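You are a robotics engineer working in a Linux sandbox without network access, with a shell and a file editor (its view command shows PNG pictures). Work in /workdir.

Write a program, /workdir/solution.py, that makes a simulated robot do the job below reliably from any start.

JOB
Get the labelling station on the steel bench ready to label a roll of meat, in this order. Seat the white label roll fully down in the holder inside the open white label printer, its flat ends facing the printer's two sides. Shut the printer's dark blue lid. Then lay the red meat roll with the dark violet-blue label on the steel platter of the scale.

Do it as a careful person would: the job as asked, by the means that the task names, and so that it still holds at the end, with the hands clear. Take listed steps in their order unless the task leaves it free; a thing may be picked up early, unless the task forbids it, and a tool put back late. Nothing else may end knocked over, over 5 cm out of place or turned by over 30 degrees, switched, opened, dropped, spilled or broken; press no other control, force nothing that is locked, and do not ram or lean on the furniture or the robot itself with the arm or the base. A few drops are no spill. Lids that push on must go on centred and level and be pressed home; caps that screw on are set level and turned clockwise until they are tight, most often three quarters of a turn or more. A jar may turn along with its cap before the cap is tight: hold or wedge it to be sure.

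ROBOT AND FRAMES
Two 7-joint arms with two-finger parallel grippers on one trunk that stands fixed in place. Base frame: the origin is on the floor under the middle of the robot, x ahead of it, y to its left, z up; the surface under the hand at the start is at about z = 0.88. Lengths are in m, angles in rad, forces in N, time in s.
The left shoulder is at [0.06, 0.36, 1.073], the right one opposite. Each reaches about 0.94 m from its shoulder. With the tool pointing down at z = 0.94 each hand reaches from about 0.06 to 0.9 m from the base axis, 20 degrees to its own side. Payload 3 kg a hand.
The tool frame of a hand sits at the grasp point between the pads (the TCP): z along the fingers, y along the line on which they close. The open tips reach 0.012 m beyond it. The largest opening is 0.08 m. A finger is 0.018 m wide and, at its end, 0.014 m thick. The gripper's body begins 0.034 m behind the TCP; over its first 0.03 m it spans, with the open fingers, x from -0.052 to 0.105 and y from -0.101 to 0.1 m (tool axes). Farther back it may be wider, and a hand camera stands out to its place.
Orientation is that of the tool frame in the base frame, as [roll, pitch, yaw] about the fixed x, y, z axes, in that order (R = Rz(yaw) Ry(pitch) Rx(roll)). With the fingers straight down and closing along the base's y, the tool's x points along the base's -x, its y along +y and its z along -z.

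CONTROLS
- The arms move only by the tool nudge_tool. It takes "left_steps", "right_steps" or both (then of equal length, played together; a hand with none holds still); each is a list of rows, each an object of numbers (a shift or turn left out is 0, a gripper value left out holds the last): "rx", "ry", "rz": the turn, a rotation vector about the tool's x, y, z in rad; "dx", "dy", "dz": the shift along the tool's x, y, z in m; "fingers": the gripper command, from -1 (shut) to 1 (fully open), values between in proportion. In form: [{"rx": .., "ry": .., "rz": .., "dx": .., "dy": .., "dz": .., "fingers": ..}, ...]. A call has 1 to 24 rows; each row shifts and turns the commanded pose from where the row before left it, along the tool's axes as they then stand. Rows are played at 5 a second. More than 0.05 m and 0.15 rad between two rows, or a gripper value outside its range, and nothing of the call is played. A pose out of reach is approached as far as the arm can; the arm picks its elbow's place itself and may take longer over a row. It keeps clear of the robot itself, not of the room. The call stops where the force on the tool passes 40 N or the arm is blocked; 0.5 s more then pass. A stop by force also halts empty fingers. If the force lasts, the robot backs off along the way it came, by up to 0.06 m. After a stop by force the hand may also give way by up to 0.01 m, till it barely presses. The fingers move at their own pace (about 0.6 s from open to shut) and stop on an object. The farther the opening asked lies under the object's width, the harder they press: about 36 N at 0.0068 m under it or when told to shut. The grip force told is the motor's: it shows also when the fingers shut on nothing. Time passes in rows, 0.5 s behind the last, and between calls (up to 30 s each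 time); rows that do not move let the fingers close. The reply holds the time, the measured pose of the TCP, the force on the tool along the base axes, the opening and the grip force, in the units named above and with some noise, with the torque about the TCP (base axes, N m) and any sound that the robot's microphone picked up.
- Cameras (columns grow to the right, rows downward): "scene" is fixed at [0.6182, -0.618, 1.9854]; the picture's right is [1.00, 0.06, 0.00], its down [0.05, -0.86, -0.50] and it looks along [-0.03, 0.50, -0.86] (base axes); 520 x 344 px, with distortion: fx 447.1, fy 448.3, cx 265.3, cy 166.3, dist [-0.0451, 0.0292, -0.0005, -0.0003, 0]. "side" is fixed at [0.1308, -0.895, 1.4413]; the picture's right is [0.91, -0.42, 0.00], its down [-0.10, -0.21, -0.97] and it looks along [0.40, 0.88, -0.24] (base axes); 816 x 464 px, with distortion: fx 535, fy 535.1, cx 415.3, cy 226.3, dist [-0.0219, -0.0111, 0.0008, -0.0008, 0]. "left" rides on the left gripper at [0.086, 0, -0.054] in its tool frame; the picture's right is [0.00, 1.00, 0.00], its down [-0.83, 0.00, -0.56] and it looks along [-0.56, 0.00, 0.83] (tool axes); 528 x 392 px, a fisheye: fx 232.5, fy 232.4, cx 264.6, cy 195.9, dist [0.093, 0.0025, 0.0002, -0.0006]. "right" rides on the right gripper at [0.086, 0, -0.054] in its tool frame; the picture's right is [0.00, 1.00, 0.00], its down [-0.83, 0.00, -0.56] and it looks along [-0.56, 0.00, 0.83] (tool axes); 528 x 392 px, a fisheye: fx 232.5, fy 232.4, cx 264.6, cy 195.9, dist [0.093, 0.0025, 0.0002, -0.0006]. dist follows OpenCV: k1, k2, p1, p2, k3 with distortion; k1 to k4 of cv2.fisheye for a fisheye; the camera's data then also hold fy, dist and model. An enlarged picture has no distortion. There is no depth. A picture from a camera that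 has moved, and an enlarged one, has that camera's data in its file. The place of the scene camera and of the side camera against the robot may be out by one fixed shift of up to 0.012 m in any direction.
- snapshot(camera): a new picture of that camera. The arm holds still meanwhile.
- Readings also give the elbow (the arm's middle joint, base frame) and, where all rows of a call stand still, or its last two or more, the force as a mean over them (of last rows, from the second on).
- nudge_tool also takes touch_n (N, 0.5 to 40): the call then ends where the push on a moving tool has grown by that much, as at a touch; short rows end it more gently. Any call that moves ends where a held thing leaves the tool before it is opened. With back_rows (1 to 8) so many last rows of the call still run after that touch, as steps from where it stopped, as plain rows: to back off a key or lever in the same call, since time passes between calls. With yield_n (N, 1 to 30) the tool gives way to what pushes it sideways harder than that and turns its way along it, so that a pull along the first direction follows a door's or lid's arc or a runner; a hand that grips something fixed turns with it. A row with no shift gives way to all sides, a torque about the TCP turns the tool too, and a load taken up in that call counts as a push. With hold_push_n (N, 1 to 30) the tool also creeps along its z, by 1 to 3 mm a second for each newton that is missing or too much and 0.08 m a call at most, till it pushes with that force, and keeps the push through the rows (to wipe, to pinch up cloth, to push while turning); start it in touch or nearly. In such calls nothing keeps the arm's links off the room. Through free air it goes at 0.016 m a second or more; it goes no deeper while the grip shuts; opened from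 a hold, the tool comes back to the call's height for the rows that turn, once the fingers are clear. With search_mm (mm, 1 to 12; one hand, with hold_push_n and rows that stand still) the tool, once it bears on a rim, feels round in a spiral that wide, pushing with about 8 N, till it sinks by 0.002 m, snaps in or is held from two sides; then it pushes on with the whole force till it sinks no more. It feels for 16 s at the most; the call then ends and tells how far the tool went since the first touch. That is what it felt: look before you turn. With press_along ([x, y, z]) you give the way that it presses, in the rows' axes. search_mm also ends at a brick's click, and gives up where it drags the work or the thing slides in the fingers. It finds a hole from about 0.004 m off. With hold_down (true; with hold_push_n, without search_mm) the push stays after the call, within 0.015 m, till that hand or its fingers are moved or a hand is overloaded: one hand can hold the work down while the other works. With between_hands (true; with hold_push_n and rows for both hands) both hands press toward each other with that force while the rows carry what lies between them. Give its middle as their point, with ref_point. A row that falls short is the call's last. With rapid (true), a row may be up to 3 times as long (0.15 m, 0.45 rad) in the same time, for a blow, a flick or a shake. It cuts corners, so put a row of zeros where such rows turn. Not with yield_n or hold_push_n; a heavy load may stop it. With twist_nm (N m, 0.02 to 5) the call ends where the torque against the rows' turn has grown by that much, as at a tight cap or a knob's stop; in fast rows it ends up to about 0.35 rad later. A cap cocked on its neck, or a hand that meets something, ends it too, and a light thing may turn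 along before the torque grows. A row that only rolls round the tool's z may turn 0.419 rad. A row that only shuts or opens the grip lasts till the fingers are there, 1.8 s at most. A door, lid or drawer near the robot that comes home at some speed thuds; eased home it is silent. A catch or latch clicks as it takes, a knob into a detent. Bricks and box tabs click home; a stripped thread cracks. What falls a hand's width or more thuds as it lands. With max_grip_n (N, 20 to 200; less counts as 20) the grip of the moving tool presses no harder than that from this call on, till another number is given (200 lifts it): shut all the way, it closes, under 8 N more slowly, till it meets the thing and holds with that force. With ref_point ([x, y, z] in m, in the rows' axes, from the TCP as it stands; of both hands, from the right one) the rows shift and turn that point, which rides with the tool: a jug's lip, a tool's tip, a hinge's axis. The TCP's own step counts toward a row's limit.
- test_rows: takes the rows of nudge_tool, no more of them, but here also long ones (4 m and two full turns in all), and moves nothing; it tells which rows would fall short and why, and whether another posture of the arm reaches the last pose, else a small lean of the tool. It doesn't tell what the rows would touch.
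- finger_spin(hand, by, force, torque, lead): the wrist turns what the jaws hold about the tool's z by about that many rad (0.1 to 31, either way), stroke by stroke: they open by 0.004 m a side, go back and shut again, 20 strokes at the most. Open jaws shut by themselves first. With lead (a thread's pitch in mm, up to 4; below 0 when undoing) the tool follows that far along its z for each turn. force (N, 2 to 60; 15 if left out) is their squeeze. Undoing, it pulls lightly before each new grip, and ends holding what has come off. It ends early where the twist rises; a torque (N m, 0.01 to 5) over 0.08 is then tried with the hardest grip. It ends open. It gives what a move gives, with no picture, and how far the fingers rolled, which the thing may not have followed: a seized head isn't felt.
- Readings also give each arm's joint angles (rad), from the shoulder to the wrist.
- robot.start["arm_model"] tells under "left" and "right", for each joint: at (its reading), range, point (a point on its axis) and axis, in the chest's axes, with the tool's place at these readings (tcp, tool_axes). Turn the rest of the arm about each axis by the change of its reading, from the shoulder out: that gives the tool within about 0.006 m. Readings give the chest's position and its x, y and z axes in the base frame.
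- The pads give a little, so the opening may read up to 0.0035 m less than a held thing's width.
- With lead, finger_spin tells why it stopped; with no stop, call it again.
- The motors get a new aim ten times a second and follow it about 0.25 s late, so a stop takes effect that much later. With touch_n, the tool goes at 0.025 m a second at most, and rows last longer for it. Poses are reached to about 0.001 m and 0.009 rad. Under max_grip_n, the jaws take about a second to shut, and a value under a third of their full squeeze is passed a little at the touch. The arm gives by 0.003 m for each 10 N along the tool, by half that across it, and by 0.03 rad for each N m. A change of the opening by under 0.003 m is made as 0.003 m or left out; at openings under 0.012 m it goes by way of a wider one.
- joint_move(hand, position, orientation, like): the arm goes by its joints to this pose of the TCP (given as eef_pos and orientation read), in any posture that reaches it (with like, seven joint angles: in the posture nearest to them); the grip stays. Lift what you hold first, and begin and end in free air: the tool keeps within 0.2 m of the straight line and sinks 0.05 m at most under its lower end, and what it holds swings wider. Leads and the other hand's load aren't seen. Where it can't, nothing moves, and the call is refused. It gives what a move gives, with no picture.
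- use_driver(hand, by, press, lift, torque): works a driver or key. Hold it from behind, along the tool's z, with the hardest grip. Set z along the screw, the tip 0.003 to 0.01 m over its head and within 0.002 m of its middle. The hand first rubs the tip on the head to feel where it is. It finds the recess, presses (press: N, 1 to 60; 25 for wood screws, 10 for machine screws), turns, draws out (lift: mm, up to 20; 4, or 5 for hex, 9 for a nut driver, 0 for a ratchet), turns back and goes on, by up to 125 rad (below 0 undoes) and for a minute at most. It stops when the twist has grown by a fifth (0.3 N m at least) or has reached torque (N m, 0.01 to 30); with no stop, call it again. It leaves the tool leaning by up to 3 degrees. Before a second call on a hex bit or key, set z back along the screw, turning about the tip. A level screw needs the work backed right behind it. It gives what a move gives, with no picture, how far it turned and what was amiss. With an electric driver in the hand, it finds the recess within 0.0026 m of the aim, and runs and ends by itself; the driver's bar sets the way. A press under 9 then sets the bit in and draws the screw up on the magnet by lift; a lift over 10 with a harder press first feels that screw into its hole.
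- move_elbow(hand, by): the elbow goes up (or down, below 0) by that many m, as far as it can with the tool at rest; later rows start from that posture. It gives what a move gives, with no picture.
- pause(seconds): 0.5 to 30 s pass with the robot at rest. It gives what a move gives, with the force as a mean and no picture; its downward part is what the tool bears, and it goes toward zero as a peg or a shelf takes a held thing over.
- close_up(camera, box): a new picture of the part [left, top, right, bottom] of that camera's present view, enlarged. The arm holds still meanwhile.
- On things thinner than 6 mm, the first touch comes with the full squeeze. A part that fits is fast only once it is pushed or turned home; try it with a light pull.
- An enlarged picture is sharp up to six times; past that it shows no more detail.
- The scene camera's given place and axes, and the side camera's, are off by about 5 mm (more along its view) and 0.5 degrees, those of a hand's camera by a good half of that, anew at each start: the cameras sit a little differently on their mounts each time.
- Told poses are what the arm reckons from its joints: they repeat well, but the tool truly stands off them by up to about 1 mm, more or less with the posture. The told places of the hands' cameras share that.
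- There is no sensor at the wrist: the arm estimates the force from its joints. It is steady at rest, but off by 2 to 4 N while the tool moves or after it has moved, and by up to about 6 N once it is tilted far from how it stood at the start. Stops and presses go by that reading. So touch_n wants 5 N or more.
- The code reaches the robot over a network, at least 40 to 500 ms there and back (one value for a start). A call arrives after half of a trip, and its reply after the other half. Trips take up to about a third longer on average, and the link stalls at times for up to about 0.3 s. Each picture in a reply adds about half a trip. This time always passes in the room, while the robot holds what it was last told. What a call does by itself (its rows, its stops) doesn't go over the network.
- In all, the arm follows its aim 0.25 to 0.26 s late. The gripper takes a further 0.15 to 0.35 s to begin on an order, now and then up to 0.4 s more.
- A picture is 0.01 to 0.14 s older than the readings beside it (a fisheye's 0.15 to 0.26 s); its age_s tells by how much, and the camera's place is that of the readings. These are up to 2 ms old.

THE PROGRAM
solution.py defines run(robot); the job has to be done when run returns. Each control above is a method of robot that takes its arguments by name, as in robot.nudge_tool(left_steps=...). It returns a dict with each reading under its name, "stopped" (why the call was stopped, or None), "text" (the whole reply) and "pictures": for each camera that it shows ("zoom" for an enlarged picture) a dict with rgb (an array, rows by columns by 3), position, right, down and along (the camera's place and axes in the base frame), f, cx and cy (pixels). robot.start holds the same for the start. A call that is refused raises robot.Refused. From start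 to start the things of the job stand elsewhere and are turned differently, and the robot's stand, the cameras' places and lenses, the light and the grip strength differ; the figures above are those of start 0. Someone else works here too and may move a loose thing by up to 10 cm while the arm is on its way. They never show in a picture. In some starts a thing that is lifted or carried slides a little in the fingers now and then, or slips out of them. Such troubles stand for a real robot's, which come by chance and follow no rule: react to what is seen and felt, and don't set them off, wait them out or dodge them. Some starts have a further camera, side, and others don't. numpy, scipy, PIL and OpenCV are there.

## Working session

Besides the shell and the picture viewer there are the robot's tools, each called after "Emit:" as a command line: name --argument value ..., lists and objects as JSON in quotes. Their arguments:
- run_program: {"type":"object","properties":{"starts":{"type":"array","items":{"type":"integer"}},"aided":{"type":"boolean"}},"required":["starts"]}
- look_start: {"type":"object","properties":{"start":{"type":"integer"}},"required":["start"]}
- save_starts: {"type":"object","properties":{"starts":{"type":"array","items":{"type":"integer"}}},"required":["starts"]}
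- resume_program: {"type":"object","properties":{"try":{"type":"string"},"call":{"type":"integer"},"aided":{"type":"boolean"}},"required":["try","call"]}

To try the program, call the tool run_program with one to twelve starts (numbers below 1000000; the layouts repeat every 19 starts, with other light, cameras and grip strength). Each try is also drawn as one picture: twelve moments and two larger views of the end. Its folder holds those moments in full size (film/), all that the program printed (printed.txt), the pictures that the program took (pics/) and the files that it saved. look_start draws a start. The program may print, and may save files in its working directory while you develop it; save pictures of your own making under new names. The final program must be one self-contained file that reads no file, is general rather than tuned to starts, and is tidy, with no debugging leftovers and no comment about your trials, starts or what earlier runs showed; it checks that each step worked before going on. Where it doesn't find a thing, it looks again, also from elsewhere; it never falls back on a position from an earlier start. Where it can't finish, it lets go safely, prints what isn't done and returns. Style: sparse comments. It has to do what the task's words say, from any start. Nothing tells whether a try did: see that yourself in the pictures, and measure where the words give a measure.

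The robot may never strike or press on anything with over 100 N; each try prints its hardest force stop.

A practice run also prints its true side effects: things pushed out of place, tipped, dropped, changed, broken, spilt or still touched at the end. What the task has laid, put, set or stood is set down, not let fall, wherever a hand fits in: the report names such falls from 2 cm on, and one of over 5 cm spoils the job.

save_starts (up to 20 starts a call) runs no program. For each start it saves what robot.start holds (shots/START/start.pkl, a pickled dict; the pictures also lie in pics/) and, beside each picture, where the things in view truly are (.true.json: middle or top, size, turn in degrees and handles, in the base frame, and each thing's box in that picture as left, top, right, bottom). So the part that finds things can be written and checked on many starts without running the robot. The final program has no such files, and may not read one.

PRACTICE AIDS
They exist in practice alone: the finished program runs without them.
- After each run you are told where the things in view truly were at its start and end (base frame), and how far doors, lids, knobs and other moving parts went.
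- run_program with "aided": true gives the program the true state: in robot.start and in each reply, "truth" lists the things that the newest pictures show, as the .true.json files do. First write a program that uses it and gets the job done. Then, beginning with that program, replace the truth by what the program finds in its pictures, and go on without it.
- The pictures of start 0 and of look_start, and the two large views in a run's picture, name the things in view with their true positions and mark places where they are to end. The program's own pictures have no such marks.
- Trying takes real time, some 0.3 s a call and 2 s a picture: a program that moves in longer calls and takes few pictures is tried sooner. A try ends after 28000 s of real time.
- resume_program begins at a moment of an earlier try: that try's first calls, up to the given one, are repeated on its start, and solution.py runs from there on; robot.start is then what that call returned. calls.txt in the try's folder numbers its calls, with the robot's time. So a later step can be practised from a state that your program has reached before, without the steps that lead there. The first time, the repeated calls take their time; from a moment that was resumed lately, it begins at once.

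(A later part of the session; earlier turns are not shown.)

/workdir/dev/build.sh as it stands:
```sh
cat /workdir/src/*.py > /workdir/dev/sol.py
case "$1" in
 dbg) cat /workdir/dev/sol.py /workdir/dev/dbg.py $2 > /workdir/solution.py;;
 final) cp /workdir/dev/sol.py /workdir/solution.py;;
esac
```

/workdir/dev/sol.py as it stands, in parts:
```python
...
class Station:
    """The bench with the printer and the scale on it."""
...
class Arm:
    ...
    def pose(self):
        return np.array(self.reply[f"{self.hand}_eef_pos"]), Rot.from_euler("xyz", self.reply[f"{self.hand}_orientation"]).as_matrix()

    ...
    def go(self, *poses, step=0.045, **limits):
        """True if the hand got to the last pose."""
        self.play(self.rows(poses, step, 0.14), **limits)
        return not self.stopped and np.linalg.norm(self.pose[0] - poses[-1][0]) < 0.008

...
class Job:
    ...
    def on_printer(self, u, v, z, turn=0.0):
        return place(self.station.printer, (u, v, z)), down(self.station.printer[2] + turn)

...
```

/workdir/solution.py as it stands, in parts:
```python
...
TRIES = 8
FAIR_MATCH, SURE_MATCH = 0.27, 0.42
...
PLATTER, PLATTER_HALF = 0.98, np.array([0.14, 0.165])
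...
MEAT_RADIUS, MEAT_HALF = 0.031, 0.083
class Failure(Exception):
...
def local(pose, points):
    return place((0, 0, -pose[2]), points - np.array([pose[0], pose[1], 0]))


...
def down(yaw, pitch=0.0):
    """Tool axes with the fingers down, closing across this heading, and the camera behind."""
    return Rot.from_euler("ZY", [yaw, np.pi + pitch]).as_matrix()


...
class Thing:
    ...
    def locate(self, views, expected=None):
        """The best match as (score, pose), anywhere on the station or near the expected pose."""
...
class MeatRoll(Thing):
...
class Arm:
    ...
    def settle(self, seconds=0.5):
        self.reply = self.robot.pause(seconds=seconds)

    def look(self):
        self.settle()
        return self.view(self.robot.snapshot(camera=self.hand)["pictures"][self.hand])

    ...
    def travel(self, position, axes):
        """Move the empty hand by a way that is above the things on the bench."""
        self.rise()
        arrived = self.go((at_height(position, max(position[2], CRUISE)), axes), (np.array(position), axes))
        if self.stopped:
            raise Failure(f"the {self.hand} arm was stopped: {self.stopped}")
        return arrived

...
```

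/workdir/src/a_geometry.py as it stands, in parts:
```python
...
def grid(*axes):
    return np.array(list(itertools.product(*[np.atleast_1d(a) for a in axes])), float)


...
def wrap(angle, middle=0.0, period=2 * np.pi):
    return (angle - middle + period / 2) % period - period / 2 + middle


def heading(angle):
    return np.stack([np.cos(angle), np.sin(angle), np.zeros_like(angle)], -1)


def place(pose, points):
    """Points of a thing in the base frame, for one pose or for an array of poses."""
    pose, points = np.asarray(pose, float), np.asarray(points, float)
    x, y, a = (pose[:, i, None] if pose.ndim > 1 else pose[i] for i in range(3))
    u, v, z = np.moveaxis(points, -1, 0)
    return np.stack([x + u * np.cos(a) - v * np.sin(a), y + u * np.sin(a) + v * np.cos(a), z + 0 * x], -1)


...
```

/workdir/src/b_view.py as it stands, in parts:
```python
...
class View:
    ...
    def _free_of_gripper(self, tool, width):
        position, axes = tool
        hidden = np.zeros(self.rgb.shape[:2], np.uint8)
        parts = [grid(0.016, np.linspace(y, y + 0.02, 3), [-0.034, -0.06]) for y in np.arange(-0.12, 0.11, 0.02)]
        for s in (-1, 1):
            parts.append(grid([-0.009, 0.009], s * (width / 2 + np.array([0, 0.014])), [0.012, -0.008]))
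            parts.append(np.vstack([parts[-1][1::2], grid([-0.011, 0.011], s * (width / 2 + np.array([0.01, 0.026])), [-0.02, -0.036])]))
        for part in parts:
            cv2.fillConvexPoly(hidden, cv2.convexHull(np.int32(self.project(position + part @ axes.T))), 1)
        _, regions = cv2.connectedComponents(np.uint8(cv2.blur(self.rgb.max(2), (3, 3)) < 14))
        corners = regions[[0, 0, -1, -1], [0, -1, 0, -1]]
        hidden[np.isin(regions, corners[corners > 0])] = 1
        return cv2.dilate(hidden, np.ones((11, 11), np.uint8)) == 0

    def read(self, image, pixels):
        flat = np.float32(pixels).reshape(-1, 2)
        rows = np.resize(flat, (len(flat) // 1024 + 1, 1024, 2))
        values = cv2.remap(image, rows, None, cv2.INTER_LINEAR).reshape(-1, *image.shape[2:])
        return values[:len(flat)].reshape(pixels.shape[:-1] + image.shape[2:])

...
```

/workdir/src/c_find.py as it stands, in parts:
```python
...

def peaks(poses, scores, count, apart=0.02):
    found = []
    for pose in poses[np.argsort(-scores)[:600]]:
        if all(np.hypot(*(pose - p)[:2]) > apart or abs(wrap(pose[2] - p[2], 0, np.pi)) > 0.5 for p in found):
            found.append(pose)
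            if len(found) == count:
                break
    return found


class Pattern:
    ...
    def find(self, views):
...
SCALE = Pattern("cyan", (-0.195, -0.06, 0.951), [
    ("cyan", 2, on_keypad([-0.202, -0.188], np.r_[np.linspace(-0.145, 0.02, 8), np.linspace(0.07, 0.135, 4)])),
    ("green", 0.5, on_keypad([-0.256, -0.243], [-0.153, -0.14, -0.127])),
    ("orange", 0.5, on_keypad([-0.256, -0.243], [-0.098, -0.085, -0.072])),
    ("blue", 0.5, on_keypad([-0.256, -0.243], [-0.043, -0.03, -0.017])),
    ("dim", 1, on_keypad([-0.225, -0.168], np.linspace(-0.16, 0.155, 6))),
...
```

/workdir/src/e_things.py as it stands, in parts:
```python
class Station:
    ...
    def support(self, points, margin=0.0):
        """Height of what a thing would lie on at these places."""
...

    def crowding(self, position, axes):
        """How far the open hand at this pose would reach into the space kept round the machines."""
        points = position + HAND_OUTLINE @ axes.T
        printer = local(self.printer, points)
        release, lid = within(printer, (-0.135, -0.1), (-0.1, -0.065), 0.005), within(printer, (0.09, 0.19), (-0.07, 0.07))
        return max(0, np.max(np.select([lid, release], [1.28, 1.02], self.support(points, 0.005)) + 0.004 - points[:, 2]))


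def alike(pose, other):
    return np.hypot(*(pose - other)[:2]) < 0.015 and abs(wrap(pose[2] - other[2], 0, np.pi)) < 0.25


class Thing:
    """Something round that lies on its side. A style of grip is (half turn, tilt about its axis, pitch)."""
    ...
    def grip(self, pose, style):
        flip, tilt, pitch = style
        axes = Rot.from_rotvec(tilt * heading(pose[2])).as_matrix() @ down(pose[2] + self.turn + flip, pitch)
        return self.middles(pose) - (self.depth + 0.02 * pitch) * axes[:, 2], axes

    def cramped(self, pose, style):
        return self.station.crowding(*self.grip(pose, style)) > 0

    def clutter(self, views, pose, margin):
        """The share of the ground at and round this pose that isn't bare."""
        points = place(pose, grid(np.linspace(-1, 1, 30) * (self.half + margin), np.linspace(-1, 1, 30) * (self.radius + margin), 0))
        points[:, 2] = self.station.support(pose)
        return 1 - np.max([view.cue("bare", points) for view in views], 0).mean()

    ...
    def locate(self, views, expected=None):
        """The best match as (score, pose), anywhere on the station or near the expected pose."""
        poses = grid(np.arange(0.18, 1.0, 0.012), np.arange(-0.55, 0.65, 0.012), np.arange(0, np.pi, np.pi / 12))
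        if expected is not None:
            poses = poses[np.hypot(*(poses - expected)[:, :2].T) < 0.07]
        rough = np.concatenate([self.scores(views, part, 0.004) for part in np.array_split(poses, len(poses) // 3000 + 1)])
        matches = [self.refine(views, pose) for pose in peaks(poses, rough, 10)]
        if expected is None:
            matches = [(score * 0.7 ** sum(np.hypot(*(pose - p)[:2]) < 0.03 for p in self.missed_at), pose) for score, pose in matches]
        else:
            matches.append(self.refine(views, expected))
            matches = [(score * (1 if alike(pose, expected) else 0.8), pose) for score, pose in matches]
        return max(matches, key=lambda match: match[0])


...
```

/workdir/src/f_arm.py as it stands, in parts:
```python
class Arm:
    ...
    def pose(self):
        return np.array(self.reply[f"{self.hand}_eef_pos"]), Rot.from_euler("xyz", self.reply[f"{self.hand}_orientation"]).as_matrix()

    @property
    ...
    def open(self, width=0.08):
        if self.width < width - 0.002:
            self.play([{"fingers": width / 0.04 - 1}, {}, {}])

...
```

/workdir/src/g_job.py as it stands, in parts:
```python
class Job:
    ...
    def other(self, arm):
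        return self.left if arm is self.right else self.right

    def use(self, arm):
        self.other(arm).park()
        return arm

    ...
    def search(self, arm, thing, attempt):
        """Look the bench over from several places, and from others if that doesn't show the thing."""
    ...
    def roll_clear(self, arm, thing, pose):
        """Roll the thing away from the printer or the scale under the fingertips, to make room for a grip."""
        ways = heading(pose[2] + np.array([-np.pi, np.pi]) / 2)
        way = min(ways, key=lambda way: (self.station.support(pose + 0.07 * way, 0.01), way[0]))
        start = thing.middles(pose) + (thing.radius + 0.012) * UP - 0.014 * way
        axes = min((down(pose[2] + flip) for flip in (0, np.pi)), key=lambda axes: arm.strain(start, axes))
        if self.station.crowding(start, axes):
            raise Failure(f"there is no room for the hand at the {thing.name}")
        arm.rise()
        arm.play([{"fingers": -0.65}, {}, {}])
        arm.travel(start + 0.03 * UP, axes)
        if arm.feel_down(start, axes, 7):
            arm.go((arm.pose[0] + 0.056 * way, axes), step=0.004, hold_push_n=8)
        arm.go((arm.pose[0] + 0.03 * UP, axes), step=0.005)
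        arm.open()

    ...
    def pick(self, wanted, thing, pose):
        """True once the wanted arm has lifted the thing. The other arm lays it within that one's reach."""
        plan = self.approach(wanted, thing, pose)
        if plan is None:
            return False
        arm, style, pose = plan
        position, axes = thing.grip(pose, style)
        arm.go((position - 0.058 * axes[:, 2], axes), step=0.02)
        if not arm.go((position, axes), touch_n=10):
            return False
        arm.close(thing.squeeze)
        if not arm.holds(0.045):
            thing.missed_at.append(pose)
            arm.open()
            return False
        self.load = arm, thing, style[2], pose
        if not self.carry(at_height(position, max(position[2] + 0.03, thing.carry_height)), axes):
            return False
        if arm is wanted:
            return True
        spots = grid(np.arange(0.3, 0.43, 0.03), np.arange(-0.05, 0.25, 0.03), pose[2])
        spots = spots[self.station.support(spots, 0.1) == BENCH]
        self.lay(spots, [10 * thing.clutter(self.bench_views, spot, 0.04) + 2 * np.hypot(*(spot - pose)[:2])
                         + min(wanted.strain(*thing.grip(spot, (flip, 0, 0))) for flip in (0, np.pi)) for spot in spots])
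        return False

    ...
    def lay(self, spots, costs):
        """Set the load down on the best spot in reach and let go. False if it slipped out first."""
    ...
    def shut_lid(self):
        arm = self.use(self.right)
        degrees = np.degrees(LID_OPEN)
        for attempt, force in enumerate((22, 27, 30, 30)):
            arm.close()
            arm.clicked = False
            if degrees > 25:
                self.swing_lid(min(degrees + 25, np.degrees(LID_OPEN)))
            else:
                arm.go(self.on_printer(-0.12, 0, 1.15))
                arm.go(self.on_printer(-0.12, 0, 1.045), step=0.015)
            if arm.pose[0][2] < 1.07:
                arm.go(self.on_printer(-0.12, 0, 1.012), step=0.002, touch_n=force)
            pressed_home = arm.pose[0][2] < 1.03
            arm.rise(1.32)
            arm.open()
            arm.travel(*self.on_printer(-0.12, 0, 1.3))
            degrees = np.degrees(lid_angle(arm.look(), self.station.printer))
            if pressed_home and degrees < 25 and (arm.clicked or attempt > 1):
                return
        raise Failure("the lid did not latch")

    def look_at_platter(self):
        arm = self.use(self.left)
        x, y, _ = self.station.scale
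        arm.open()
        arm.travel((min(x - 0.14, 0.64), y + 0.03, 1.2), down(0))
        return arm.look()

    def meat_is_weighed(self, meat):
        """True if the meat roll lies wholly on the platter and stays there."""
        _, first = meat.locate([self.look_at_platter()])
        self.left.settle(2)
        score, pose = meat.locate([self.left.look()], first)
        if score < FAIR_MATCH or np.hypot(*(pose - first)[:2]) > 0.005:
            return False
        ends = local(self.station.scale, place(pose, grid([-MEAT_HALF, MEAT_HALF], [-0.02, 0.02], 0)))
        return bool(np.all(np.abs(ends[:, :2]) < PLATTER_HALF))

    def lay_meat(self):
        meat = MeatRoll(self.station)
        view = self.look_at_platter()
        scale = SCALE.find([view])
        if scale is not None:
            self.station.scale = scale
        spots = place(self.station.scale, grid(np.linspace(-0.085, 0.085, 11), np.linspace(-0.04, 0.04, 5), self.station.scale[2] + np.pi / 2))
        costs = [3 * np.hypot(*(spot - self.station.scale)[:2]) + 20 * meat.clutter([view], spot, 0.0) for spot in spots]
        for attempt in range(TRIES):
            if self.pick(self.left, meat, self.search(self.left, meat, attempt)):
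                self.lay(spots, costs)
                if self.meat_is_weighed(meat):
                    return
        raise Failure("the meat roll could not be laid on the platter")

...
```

View /workdir/runs/015_start212/film.png

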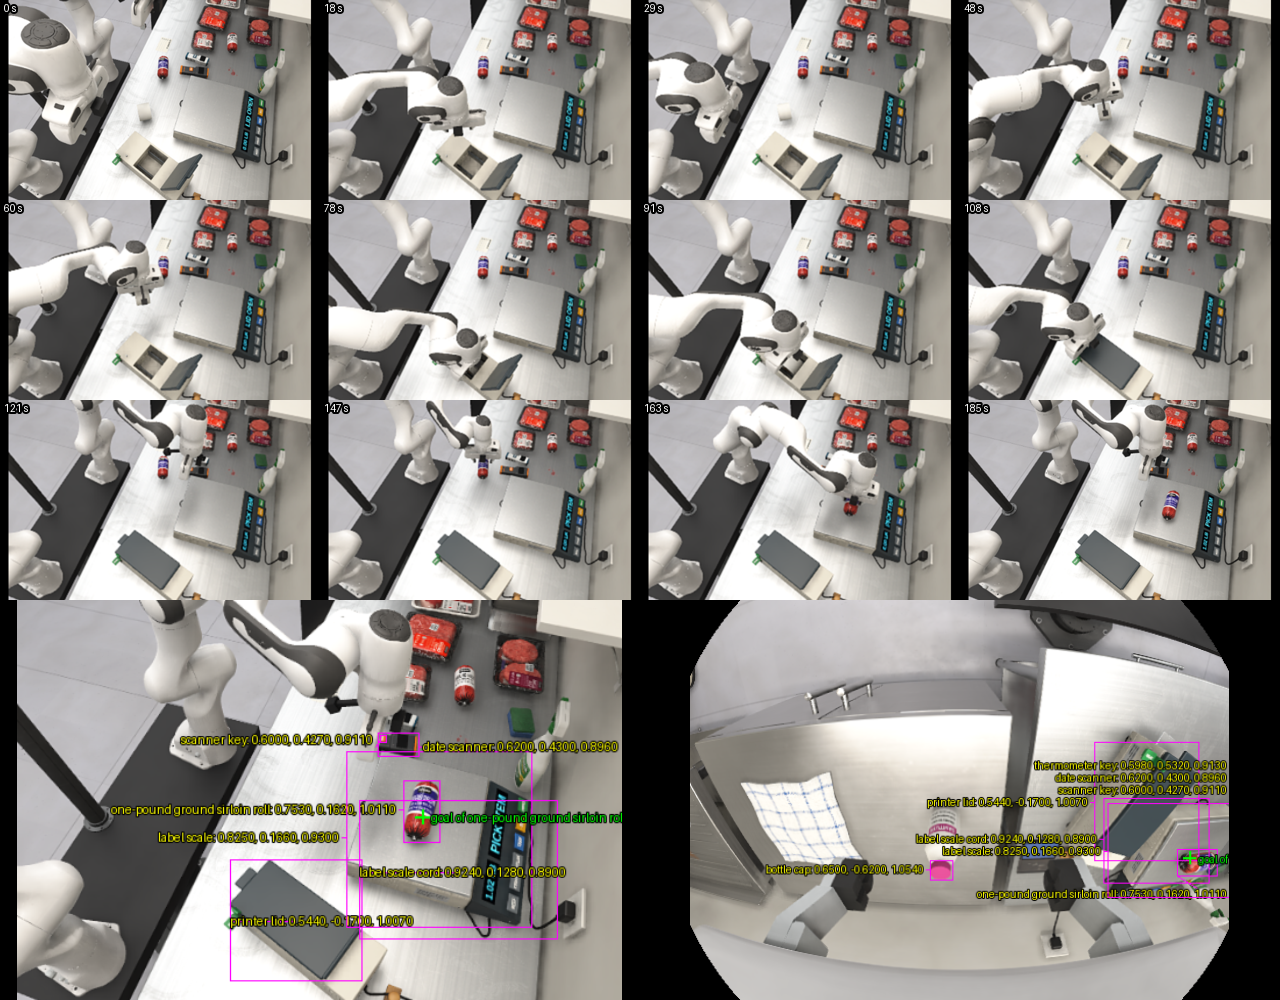

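```bash
cd /workdir && cat > dev/only_press.py <<'EOF'
def _only(robot):
    job = Job(robot); arm = job.right
    job.station = Station(np.array([0.567, -0.178, np.radians(-20)]), np.array([0.816, 0.221, 0.0]))
    print("before", arm.pose[0], robot.start["right_contact_force"], robot.start["stopped"], robot.start.get("heard"))
    arm.go(job.on_printer(-0.12, 0, 1.012), step=0.002, touch_n=22)
    print("after", arm.pose[0], arm.reply["right_contact_force"], arm.reply.get("heard"))
_run = _only
EOF
sh dev/build.sh dbg dev/only_press.py
```

```text
(no output)
```

Emit:
resume_program --try "015_start212" --call 65

```text
start 212: the program ran to its end; ended at 109 s after 1 calls; force stops 0; side effects: printer lid is still touched; picture: runs/016_start212/film.png
truly, at the start (base frame, m): label roll middle [0.439, 0.074, 0.923], turned 31.0 degrees; label bay top [0.567, -0.178, 0.911], turned -110.0 degrees; printer lid middle [0.695, -0.225, 1.131], turned to 105.0 degrees (shut 0.0, open 105.0); one-pound ground sirloin roll middle [0.44, 0.392, 0.911], turned -75.0 degrees; scale platter top [0.759, 0.164, 0.98], turned 90.0 degrees; lid release middle [0.429, -0.209, 0.997], turned to -0.0 degrees (shut 0.0, open 14.0)
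truly, at the end (base frame, m): label roll middle [0.567, -0.178, 0.956], turned -110.0 degrees; printer lid middle [0.544, -0.17, 1.007], turned to 0.1 degrees (shut 0.0, open 105.0); one-pound ground sirloin roll middle [0.44, 0.392, 0.911], turned -75.0 degrees; scale platter top [0.759, 0.164, 0.98], turned 90.0 degrees; lid release middle [0.429, -0.209, 0.997], turned to -0.0 degrees (shut 0.0, open 14.0); label printer middle [0.563, -0.181, 0.94], turned -110.0 degrees; right drawer middle [0.447, -0.06, 0.745], slid to 0.0 (shut 0.0, open 0.4); rubber stamp middle [0.79, -0.252, 0.918], turned -93.0 degrees; log card middle [0.38, 0.6, 0.88], turned -90.0 degrees; ink pad middle [0.81, -0.35, 0.888], turned -90.0 degrees
truly, parts that move: printer lid turns from 0 (shut) to 105 (open) degrees: 105 at the start, 0.1 to 105 on the way, 0.1 at the end; lid release turns from 0 (shut) to 14 (open) degrees: -0 at the start, -0 to 4.1 on the way, -0 at the end; right drawer slides from 0 (shut) to 400 (open) mm: 0 at the start, 0 to 0 on the way, 0 at the end; scanner key slides from 0 (shut) to 2 (open) mm: -0 at the start, -0 to -0 on the way, -0 at the end
before [ 0.4542 -0.1391  1.0428] [-0.6, 1.3, 1.6] None None
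1 stop touch [ 0.454 -0.138  1.026]
1 heard click
after [ 0.4543 -0.1384  1.026 ] [-2.8, 0.5, 3.5] click
```

```bash
cd /workdir && python3 - <<'EOF'
def sub(f,a,b,n=1):
    s=open(f).read(); assert s.count(a)>=1,(f,a); open(f,'w').write(s.replace(a,b))
f='src/g_job.py'
sub(f,"arm.go(self.on_printer(-0.12, 0, 1.012), step=0.002, touch_n=force)","arm.go(self.on_printer(-0.12, 0, 1.016 - 0.002 * attempt), step=0.0013, touch_n=force)")
sub(f,'''        spots = place(self.station.scale, grid(np.linspace(-0.085, 0.085, 11), np.linspace(-0.04, 0.04, 5), self.station.scale[2] + np.pi / 2))
        costs = [3 * np.hypot(*(spot - self.station.scale)[:2]) + 20 * meat.clutter([view], spot, 0.0) for spot in spots]
''','''        scale = self.station.scale
        spots = place(scale, grid(np.linspace(-0.085, 0.085, 11), np.linspace(-0.04, 0.04, 5), scale[2] + np.pi / 2))
        costs = [3 * apart(spot, scale) + 20 * meat.clutter([view], spot, 0.0) for spot in spots]
''')
sub(f,'''        scale = SCALE.find([view])
        if scale is not None:
            self.station.scale = scale
''','''        seen = SCALE.find([view])
        if seen is not None:
            self.station.scale = seen
''')
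sub(f,"2 * np.hypot(*(spot - pose)[:2])","2 * apart(spot, pose)")
sub(f,"np.hypot(*(pose - first)[:2]) > 0.005","apart(pose, first) > 0.005")
sub(f,"if self.station.crowding(start, axes):","if self.station.crowds(start, axes):")
f='src/a_geometry.py'
sub(f,'''def heading(angle):''','''def apart(poses, pose):
    return np.linalg.norm((poses - pose)[..., :2], axis=-1)


def alike(pose, other, distance=0.015, angle=0.25):
    return apart(pose, other) < distance and abs(wrap(pose[2] - other[2], 0, np.pi)) < angle


def heading(angle):''')
f='src/c_find.py'
sub(f,"def peaks(poses, scores, count, apart=0.02):","def peaks(poses, scores, count):")
sub(f,"if all(np.hypot(*(pose - p)[:2]) > apart or abs(wrap(pose[2] - p[2], 0, np.pi)) > 0.5 for p in found):","if not any(alike(pose, other, 0.02, 0.5) for other in found):")
f='src/e_things.py'
sub(f,'''def alike(pose, other):
    return np.hypot(*(pose - other)[:2]) < 0.015 and abs(wrap(pose[2] - other[2], 0, np.pi)) < 0.25


''','')
sub(f,"poses[np.hypot(*(poses - expected)[:, :2].T) < 0.07]","poses[apart(poses, expected) < 0.07]")
sub(f,"sum(np.hypot(*(pose - p)[:2]) < 0.03 for p in self.missed_at)","sum(apart(pose, miss) < 0.03 for miss in self.missed_at)")
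sub(f,'''    def crowding(self, position, axes):
        """How far the open hand at this pose would reach into the space kept round the machines."""''','''    def crowds(self, position, axes):
        """True if the open hand at this pose would come too near the bench or the machines."""''')
sub(f,"return max(0, np.max(np.select([lid, release], [1.28, 1.02], self.support(points, 0.005)) + 0.004 - points[:, 2]))","return np.any(points[:, 2] < np.select([lid, release], [1.28, 1.02], self.support(points, 0.005)) + 0.004)")
sub(f,"return self.station.crowding(*self.grip(pose, style)) > 0","return self.station.crowds(*self.grip(pose, style))")
sub(f,'''        points = place(pose, grid(np.linspace(-1, 1, 30) * (self.half + margin), np.linspace(-1, 1, 30) * (self.radius + margin), 0))
''','''        shares = np.linspace(-1, 1, 30)
        points = place(pose, grid(shares * (self.half + margin), shares * (self.radius + margin), 0))
''')
f='src/b_view.py'
sub(f,'''            parts.append(grid([-0.009, 0.009], s * (width / 2 + np.array([0, 0.014])), [0.012, -0.008]))
            parts.append(np.vstack([parts[-1][1::2], grid([-0.011, 0.011], s * (width / 2 + np.array([0.01, 0.026])), [-0.02, -0.036])]))
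''','''            pad = grid([-0.009, 0.009], s * (width / 2 + np.array([0, 0.014])), [0.012, -0.008])
            link = grid([-0.011, 0.011], s * (width / 2 + np.array([0.01, 0.026])), [-0.02, -0.036])
            parts += [pad, np.vstack([pad[1::2], link])]
''')
f='src/f_arm.py'
sub(f,'''        return np.array(self.reply[f"{self.hand}_eef_pos"]), Rot.from_euler("xyz", self.reply[f"{self.hand}_orientation"]).as_matrix()
''','''        position, angles = self.reply[f"{self.hand}_eef_pos"], self.reply[f"{self.hand}_orientation"]
        return np.array(position), Rot.from_euler("xyz", angles).as_matrix()
''')
EOF
sh dev/build.sh final && python3 -c "import solution" && awk 'length>120{print FNR": "length}' solution.py | tr '\n' ' '; sed -n '/^class Job/,$p' solution.py
```

```text
106: 124 272: 130 341: 128 351: 125 391: 121 456: 126 478: 123 510: 127 524: 123 527: 130 709: 128 747: 126 812: 121 873: 124 996: 128 class Job:
    LOOKOUTS = {"left": (0.4, 0.22, 0.04), "right": (-0.17, 0.0, 0.17)}

    def __init__(self, robot):
        self.robot = robot
        self.left, self.right = Arm(robot, "left", 1), Arm(robot, "right", -1)
        self.station = None
        self.load = None
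        self.bench_views = []

    def other(self, arm):
        return self.left if arm is self.right else self.right

    def use(self, arm):
        self.other(arm).park()
        return arm

    def on_printer(self, u, v, z, turn=0.0):
        return place(self.station.printer, (u, v, z)), down(self.station.printer[2] + turn)

    def find_station(self):
        start = self.robot.start
        views = [arm.view(start["pictures"][arm.hand]) for arm in (self.left, self.right)]
        views += [View(picture) for camera, picture in start["pictures"].items() if camera not in ("left", "right")]
        for x, z in ((0.34, 1.28), (0.45, 1.33), (0.36, 1.15)):
            for arm, y in ((self.left, 0.28), (self.right, -0.15)):
                arm.travel((x, y, z), down(0))
                views.append(arm.look())
            printer, scale = PRINTER.find(views), SCALE.find(views)
            if printer is not None and scale is not None:
                self.station = Station(printer, scale)
                return
        raise Failure("the printer and the scale were not both found")

    def measure_printer(self):
        arm = self.use(self.right)
        for attempt in range(3):
            views = []
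            for u, v, z, turn in ((-0.04, -0.01, 1.13, np.pi / 2), (-0.08, 0.04, 1.15, -0.8), (0, 0, 1.17, 0), (0, 0, 1.08, 0)):
                arm.travel(*self.on_printer(u, v, z + 0.02 * attempt, turn))
                views.append(arm.look())
            pose = PRINTER.find(views)
            if pose is not None:
                self.station.printer, mount_error, agreement = fit_well(views, pose)
                if agreement > 0.7:
                    arm.mount_error = mount_error
                    return
        raise Failure("the printer's well could not be measured")

    def search(self, arm, thing, attempt):
        """Look the bench over from several places, and from others if that doesn't show the thing."""
        rounds = [(arm, 0.34, 1.22), (arm, 0.42, 1.14), (self.other(arm), 0.34, 1.22), (arm, 0.44, 1.29)]
        matches = []
        for looker, x, z in rounds[attempt % 2:]:
            self.use(looker).open()
            self.bench_views = []
            for y in self.LOOKOUTS[looker.hand]:
                looker.travel((x, y, z), down(0))
                self.bench_views.append(looker.look())
            matches.append(thing.locate(self.bench_views))
            if matches[-1][0] > SURE_MATCH:
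                break
        score, pose = max(matches, key=lambda match: match[0])
        if score < FAIR_MATCH:
            raise Failure(f"the {thing.name} was not found")
        return pose

    def choose_grip(self, wanted, thing, pose):
        """The arm and the style for taking the thing; the other arm only where the wanted one can't."""
        options = []
        for arm, style in itertools.product((wanted, self.other(wanted)), thing.styles):
            position, axes = thing.grip(pose, style)
            cost = arm.strain(position, axes) + abs(style[1]) + 3 * style[2] + 1.5 * (arm is not wanted)
            options.append((cost + 10 * thing.cramped(pose, style), arm, style))
        for _, arm, style in sorted(options, key=lambda option: option[0])[:16]:
            position, axes = thing.grip(pose, style)
            if self.use(arm).can((position - 0.14 * axes[:, 2], axes), (position, axes), (at_height(position, CRUISE), axes)):
                return arm, style
        raise Failure(f"the {thing.name} is out of reach")

    def roll_clear(self, arm, thing, pose):
        """Roll the thing away from the printer or the scale under the fingertips, to make room for a grip."""
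        ways = heading(pose[2] + np.array([-np.pi, np.pi]) / 2)
        way = min(ways, key=lambda way: (self.station.support(pose + 0.07 * way, 0.01), way[0]))
        start = thing.middles(pose) + (thing.radius + 0.012) * UP - 0.014 * way
        axes = min((down(pose[2] + flip) for flip in (0, np.pi)), key=lambda axes: arm.strain(start, axes))
        if self.station.crowds(start, axes):
            raise Failure(f"there is no room for the hand at the {thing.name}")
        arm.rise()
        arm.play([{"fingers": -0.65}, {}, {}])
        arm.travel(start + 0.03 * UP, axes)
        if arm.feel_down(start, axes, 7):
            arm.go((arm.pose[0] + 0.056 * way, axes), step=0.004, hold_push_n=8)
        arm.go((arm.pose[0] + 0.03 * UP, axes), step=0.005)
        arm.open()

    def approach(self, wanted, thing, pose):
        """Bring a hand close over the thing, following it if it has been moved. None if it is lost."""
        for attempt in range(4):
            arm, style = self.choose_grip(wanted, thing, pose)
            if attempt and thing.cramped(pose, style):
                self.roll_clear(arm, thing, pose)
                break
            for move, back in ((arm.travel, 0.14), (lambda *goal: arm.go(goal, step=0.03), 0.058)):
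                position, axes = thing.grip(pose, style)
                move(position - back * axes[:, 2], axes)
                expected = pose
                score, pose = thing.locate(arm.inspect(thing.middles(pose), thing.half + 0.035), expected)
                if score < FAIR_MATCH:
                    thing.missed_at.append(expected)
                    return None
                pose[2] = wrap(pose[2], expected[2], np.pi)
                if not alike(pose, expected) or thing.cramped(pose, style):
                    break
            else:
                return arm, style, pose
        return None

    def pick(self, wanted, thing, pose):
        """True once the wanted arm has lifted the thing. The other arm lays it within that one's reach."""
        plan = self.approach(wanted, thing, pose)
        if plan is None:
            return False
        arm, style, pose = plan
        position, axes = thing.grip(pose, style)
        arm.go((position - 0.058 * axes[:, 2], axes), step=0.02)
        if not arm.go((position, axes), touch_n=10):
            return False
        arm.close(thing.squeeze)
        if not arm.holds(0.045):
            thing.missed_at.append(pose)
            arm.open()
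            return False
        self.load = arm, thing, style[2], pose
        if not self.carry(at_height(position, max(position[2] + 0.03, thing.carry_height)), axes):
            return False
        if arm is wanted:
            return True
        spots = grid(np.arange(0.3, 0.43, 0.03), np.arange(-0.05, 0.25, 0.03), pose[2])
        spots = spots[self.station.support(spots, 0.1) == BENCH]
        self.lay(spots, [10 * thing.clutter(self.bench_views, spot, 0.04) + 2 * apart(spot, pose)
                         + min(wanted.strain(*thing.grip(spot, (flip, 0, 0))) for flip in (0, np.pi)) for spot in spots])
        return False

    def still_held(self):
        arm, thing = self.load[:2]
        if not arm.holds(0.02):
            print(f"the {thing.name} slipped out of the fingers")
            self.load = None
            arm.settle(2)
        return self.load is not None

    def carry(self, position, axes):
        """False if the load slipped out on the way."""
        arm, thing = self.load[:2]
        for _ in range(3):
            arrived = arm.go((position, axes), step=0.025)
            if not self.still_held():
                return False
            if arrived:
                return True
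        raise Failure(f"the {thing.name} could not be carried to its place")

    def lay(self, spots, costs):
        """Set the load down on the best spot in reach and let go. False if it slipped out first."""
        arm, thing, pitch, _ = self.load
        grips = [(cost + 0.3 * abs(tilt), thing.grip(spot, (flip, tilt, pitch)))
                 for spot, cost in zip(spots, costs) for flip, tilt in grid([0, np.pi], [0, -0.2, 0.2])]
        for _, (position, axes) in sorted(grips, key=lambda grip: grip[0] + arm.strain(*grip[1]))[:20]:
            over = at_height(position, max(arm.pose[0][2], position[2] + 0.03))
            if arm.can((over, axes), (position - 0.012 * UP, axes)):
                break
        else:
            raise Failure(f"no place for the {thing.name} is in reach")
        if not (self.carry(over, axes) and self.carry(position + 0.03 * UP, axes)):
            return False
        supported = arm.feel_down(position, axes, 7)
        if not self.still_held():
            return False
        if not supported:
            raise Failure(f"nothing was felt under the {thing.name}")
        arm.open()
        self.load = None
        arm.go((position - 0.06 * axes[:, 2], axes), step=0.015)
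        return True

    def roll_is_seated(self):
        arm = self.use(self.right)
        arm.rise()
        arm.open()
        middles = grid(np.arange(-0.008, 0.009, 0.002), np.arange(-0.004, 0.005, 0.001), np.arange(0.946, 0.99, 0.002))
        for u, z in ((0, CRUISE), (0.02, 1.16)):
            arm.travel(*self.on_printer(u, 0, z))
            middle = clearest_roll(arm.look(), place(self.station.printer, middles), arm.pose[1][:, 1])
            if middle is not None and middle[2] < SEAT + 0.01:
                return True
        return False

    def insert_roll(self):
        """Lower the held roll between the holder's cheeks, shifting it a little where it catches."""
        arm, roll, _, origin = self.load
        for u, v in ((0, 0), (0, 0.003), (0, -0.003), (0.004, 0), (-0.004, 0)):
            if not (self.carry(at_height(arm.pose[0], CRUISE), arm.pose[1]) and self.carry(*self.on_printer(0, 0, CRUISE))):
                return
            view, (position, axes) = arm.look(), arm.pose
            offsets = grid(np.arange(-0.025, 0.025, 0.001), [-0.001, 0, 0.001], np.arange(0.012, 0.058, 0.001))
            middle = clearest_roll(view, position + offsets @ axes.T, axes[:, 1])
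            offset = (0, 0, roll.depth) if middle is None else (middle - position) @ axes * (1, 0, 1)
            seat, axes = self.on_printer(u, v, SEAT)
            seat -= axes @ offset
            for height, limits in ((0.094, {}), (0.058, {"touch_n": 12}), (0.056, {})):
                if not arm.go((seat + height * UP, axes), step=0.01, **limits):
                    break
            else:
                arm.feel_down(seat, axes, 12)
            if not self.still_held():
                return
            if arm.pose[0][2] < seat[2] + 0.008:
                arm.open(0.068)
                self.load = None
                arm.go((at_height(seat, CRUISE), axes), touch_n=15)
                return
        if self.carry(*self.on_printer(0, 0, CRUISE)):
            self.lay([origin], [0])
        self.measure_printer()

    def seat_roll(self):
        self.measure_printer()
        roll = LabelRoll(self.station)
        for attempt in range(TRIES):
            if self.pick(self.right, roll, self.search(self.right, roll, attempt)):
                self.insert_roll()
                if self.roll_is_seated():
                    return
        raise Failure("the label roll could not be seated")

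    def behind_lid(self, degrees, gap=0.0):
        """The hand's pose with its shut fingertips on the lid's top face, leaning where the lid is steep."""
        lean = np.radians(np.interp(degrees, [70, 105], [0, 28]))
        radius = np.interp(degrees, [45, 85, 105], [0.23, 0.242, 0.258])
        angle = np.radians(degrees)
        out = max(LID_HALF_THICK, 0.004 + (TAB_END - radius) * np.tan(max(0, angle + lean - np.pi / 2)))
        axes = down(self.station.printer[2], -lean)
        return place(self.station.printer, on_lid(angle, (radius, 0, out + gap))) - axes @ (0.009, 0, 0.012), axes

    def swing_lid(self, degrees):
        """Get the fingertips behind the lid and lead it down along its arc."""
        arm = self.right
        position, axes = self.behind_lid(degrees, 0.014)
        way = [self.on_printer(-0.02, 0, 1.2)] if arm.pose[0][2] < 1.2 else []
        if not arm.go(*way, (self.on_printer(0.04, 0, 1.305)[0], axes), (at_height(position, 1.305), axes)):
            raise Failure("the hand could not get over the lid")
        if arm.go((position, axes), touch_n=10):
            arm.go(*[self.behind_lid(a) for a in np.arange(degrees, 6, -6)], self.behind_lid(4), step=0.02)

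    def shut_lid(self):
        arm = self.use(self.right)
        degrees = np.degrees(LID_OPEN)
        for attempt, force in enumerate((22, 27, 30, 30)):
            arm.close()
            arm.clicked = False
            if degrees > 25:
                self.swing_lid(min(degrees + 25, np.degrees(LID_OPEN)))
            else:
                arm.go(self.on_printer(-0.12, 0, 1.15))
                arm.go(self.on_printer(-0.12, 0, 1.045), step=0.015)
            if arm.pose[0][2] < 1.07:
                arm.go(self.on_printer(-0.12, 0, 1.016 - 0.002 * attempt), step=0.0013, touch_n=force)
            pressed_home = arm.pose[0][2] < 1.03
            arm.rise(1.32)
            arm.open()
            arm.travel(*self.on_printer(-0.12, 0, 1.3))
            degrees = np.degrees(lid_angle(arm.look(), self.station.printer))
            if pressed_home and degrees < 25 and (arm.clicked or attempt > 1):
                return
        raise Failure("the lid did not latch")

    def look_at_platter(self):
        arm = self.use(self.left)
        x, y, _ = self.station.scale
        arm.open()
        arm.travel((min(x - 0.14, 0.64), y + 0.03, 1.2), down(0))
        return arm.look()

    def meat_is_weighed(self, meat):
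        """True if the meat roll lies wholly on the platter and stays there."""
        _, first = meat.locate([self.look_at_platter()])
        self.left.settle(2)
        score, pose = meat.locate([self.left.look()], first)
        if score < FAIR_MATCH or apart(pose, first) > 0.005:
            return False
        ends = local(self.station.scale, place(pose, grid([-MEAT_HALF, MEAT_HALF], [-0.02, 0.02], 0)))
        return bool(np.all(np.abs(ends[:, :2]) < PLATTER_HALF))

    def lay_meat(self):
        meat = MeatRoll(self.station)
        view = self.look_at_platter()
        seen = SCALE.find([view])
        if seen is not None:
            self.station.scale = seen
        scale = self.station.scale
        spots = place(scale, grid(np.linspace(-0.085, 0.085, 11), np.linspace(-0.04, 0.04, 5), scale[2] + np.pi / 2))
        costs = [3 * apart(spot, scale) + 20 * meat.clutter([view], spot, 0.0) for spot in spots]
        for attempt in range(TRIES):
            if self.pick(self.left, meat, self.search(self.left, meat, attempt)):
                self.lay(spots, costs)
                if self.meat_is_weighed(meat):
                    return
        raise Failure("the meat roll could not be laid on the platter")

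    def withdraw(self):
        """Put back what is held and take the hands away."""
        try:
            if self.load:
                arm, _, _, origin = self.load
                if self.carry(at_height(arm.pose[0], CRUISE), arm.pose[1]):
                    self.lay([origin], [0])
            for arm in (self.left, self.right):
                arm.rise(1.3)
        except (Failure, self.robot.Refused) as error:
            print(f"could not withdraw: {error}")


def run(robot):
    job = Job(robot)
    steps = {"seat the label roll": job.seat_roll, "shut the lid": job.shut_lid, "lay the meat roll on the scale": job.lay_meat}
    left_to_do = list(steps)
    try:
        job.find_station()
        for name, step in steps.items():
            step()
            left_to_do.remove(name)
        print("all done")
    except (Failure, robot.Refused) as error:
        print(f"{error}; not done: {', '.join(left_to_do)}")
        job.withdraw()
```

```bash
cd /workdir && python3 - <<'EOF'
f='src/g_job.py'
s=open(f).read(); i=s.index("    def look_at_platter"); j=s.index("    def withdraw")
s=s[:i]+'''    def look_at_platter(self):
        arm = self.use(self.left)
        x, y, _ = self.station.scale
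        arm.open()
        arm.travel((min(x - 0.14, 0.64), y + 0.03, 1.2), down(0))
        view = arm.look()
        scale = SCALE.find([view])
        if scale is not None:
            self.station.scale = scale
        return view

    def meat_is_weighed(self, meat, view):
        """True if the meat roll lies wholly on the platter and stays there."""
        _, first = meat.locate([view])
        self.left.settle(2)
        score, pose = meat.locate([self.left.look()], first)
        if score < FAIR_MATCH or apart(pose, first) > 0.005:
            return False
        ends = local(self.station.scale, place(pose, grid([-MEAT_HALF, MEAT_HALF], [-0.02, 0.02], 0)))
        return bool(np.all(np.abs(ends[:, :2]) < PLATTER_HALF))

    def lay_meat(self):
        meat = MeatRoll(self.station)
        view = self.look_at_platter()
        for attempt in range(TRIES):
            scale = self.station.scale
            spots = place(scale, grid(np.linspace(-0.085, 0.085, 11), np.linspace(-0.04, 0.04, 5), scale[2] + np.pi / 2))
            costs = [3 * apart(spot, scale) + 20 * meat.clutter([view], spot, 0.0) for spot in spots]
            if self.pick(self.left, meat, self.search(self.left, meat, attempt)):
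                self.lay(spots, costs)
                view = self.look_at_platter()
                if self.meat_is_weighed(meat, view):
                    return
        raise Failure("the meat roll could not be laid on the platter")

'''+s[j:]
open(f,'w').write(s)
EOF
sh dev/build.sh final && python3 -c "
import solution
print([(s,s%19) for s in (50011,120507,230009,340034,450002,560008,670033,780001,890007,990004,77777,31337)])
import itertools
want=[10,11,12,13,14,15,16,17,18,3,9,1]
base=[50011,120507,230009,340034,450002,560008,670033,780001,890007,990004,77777,31337]
print([b+(w-b)%19 for b,w in zip(base,want)])"
```

```text
[(50011, 3), (120507, 9), (230009, 14), (340034, 10), (450002, 6), (560008, 2), (670033, 17), (780001, 13), (890007, 9), (990004, 9), (77777, 10), (31337, 6)]
[50018, 120509, 230026, 340037, 450010, 560021, 670051, 780005, 890016, 990017, 77795, 31351]
```

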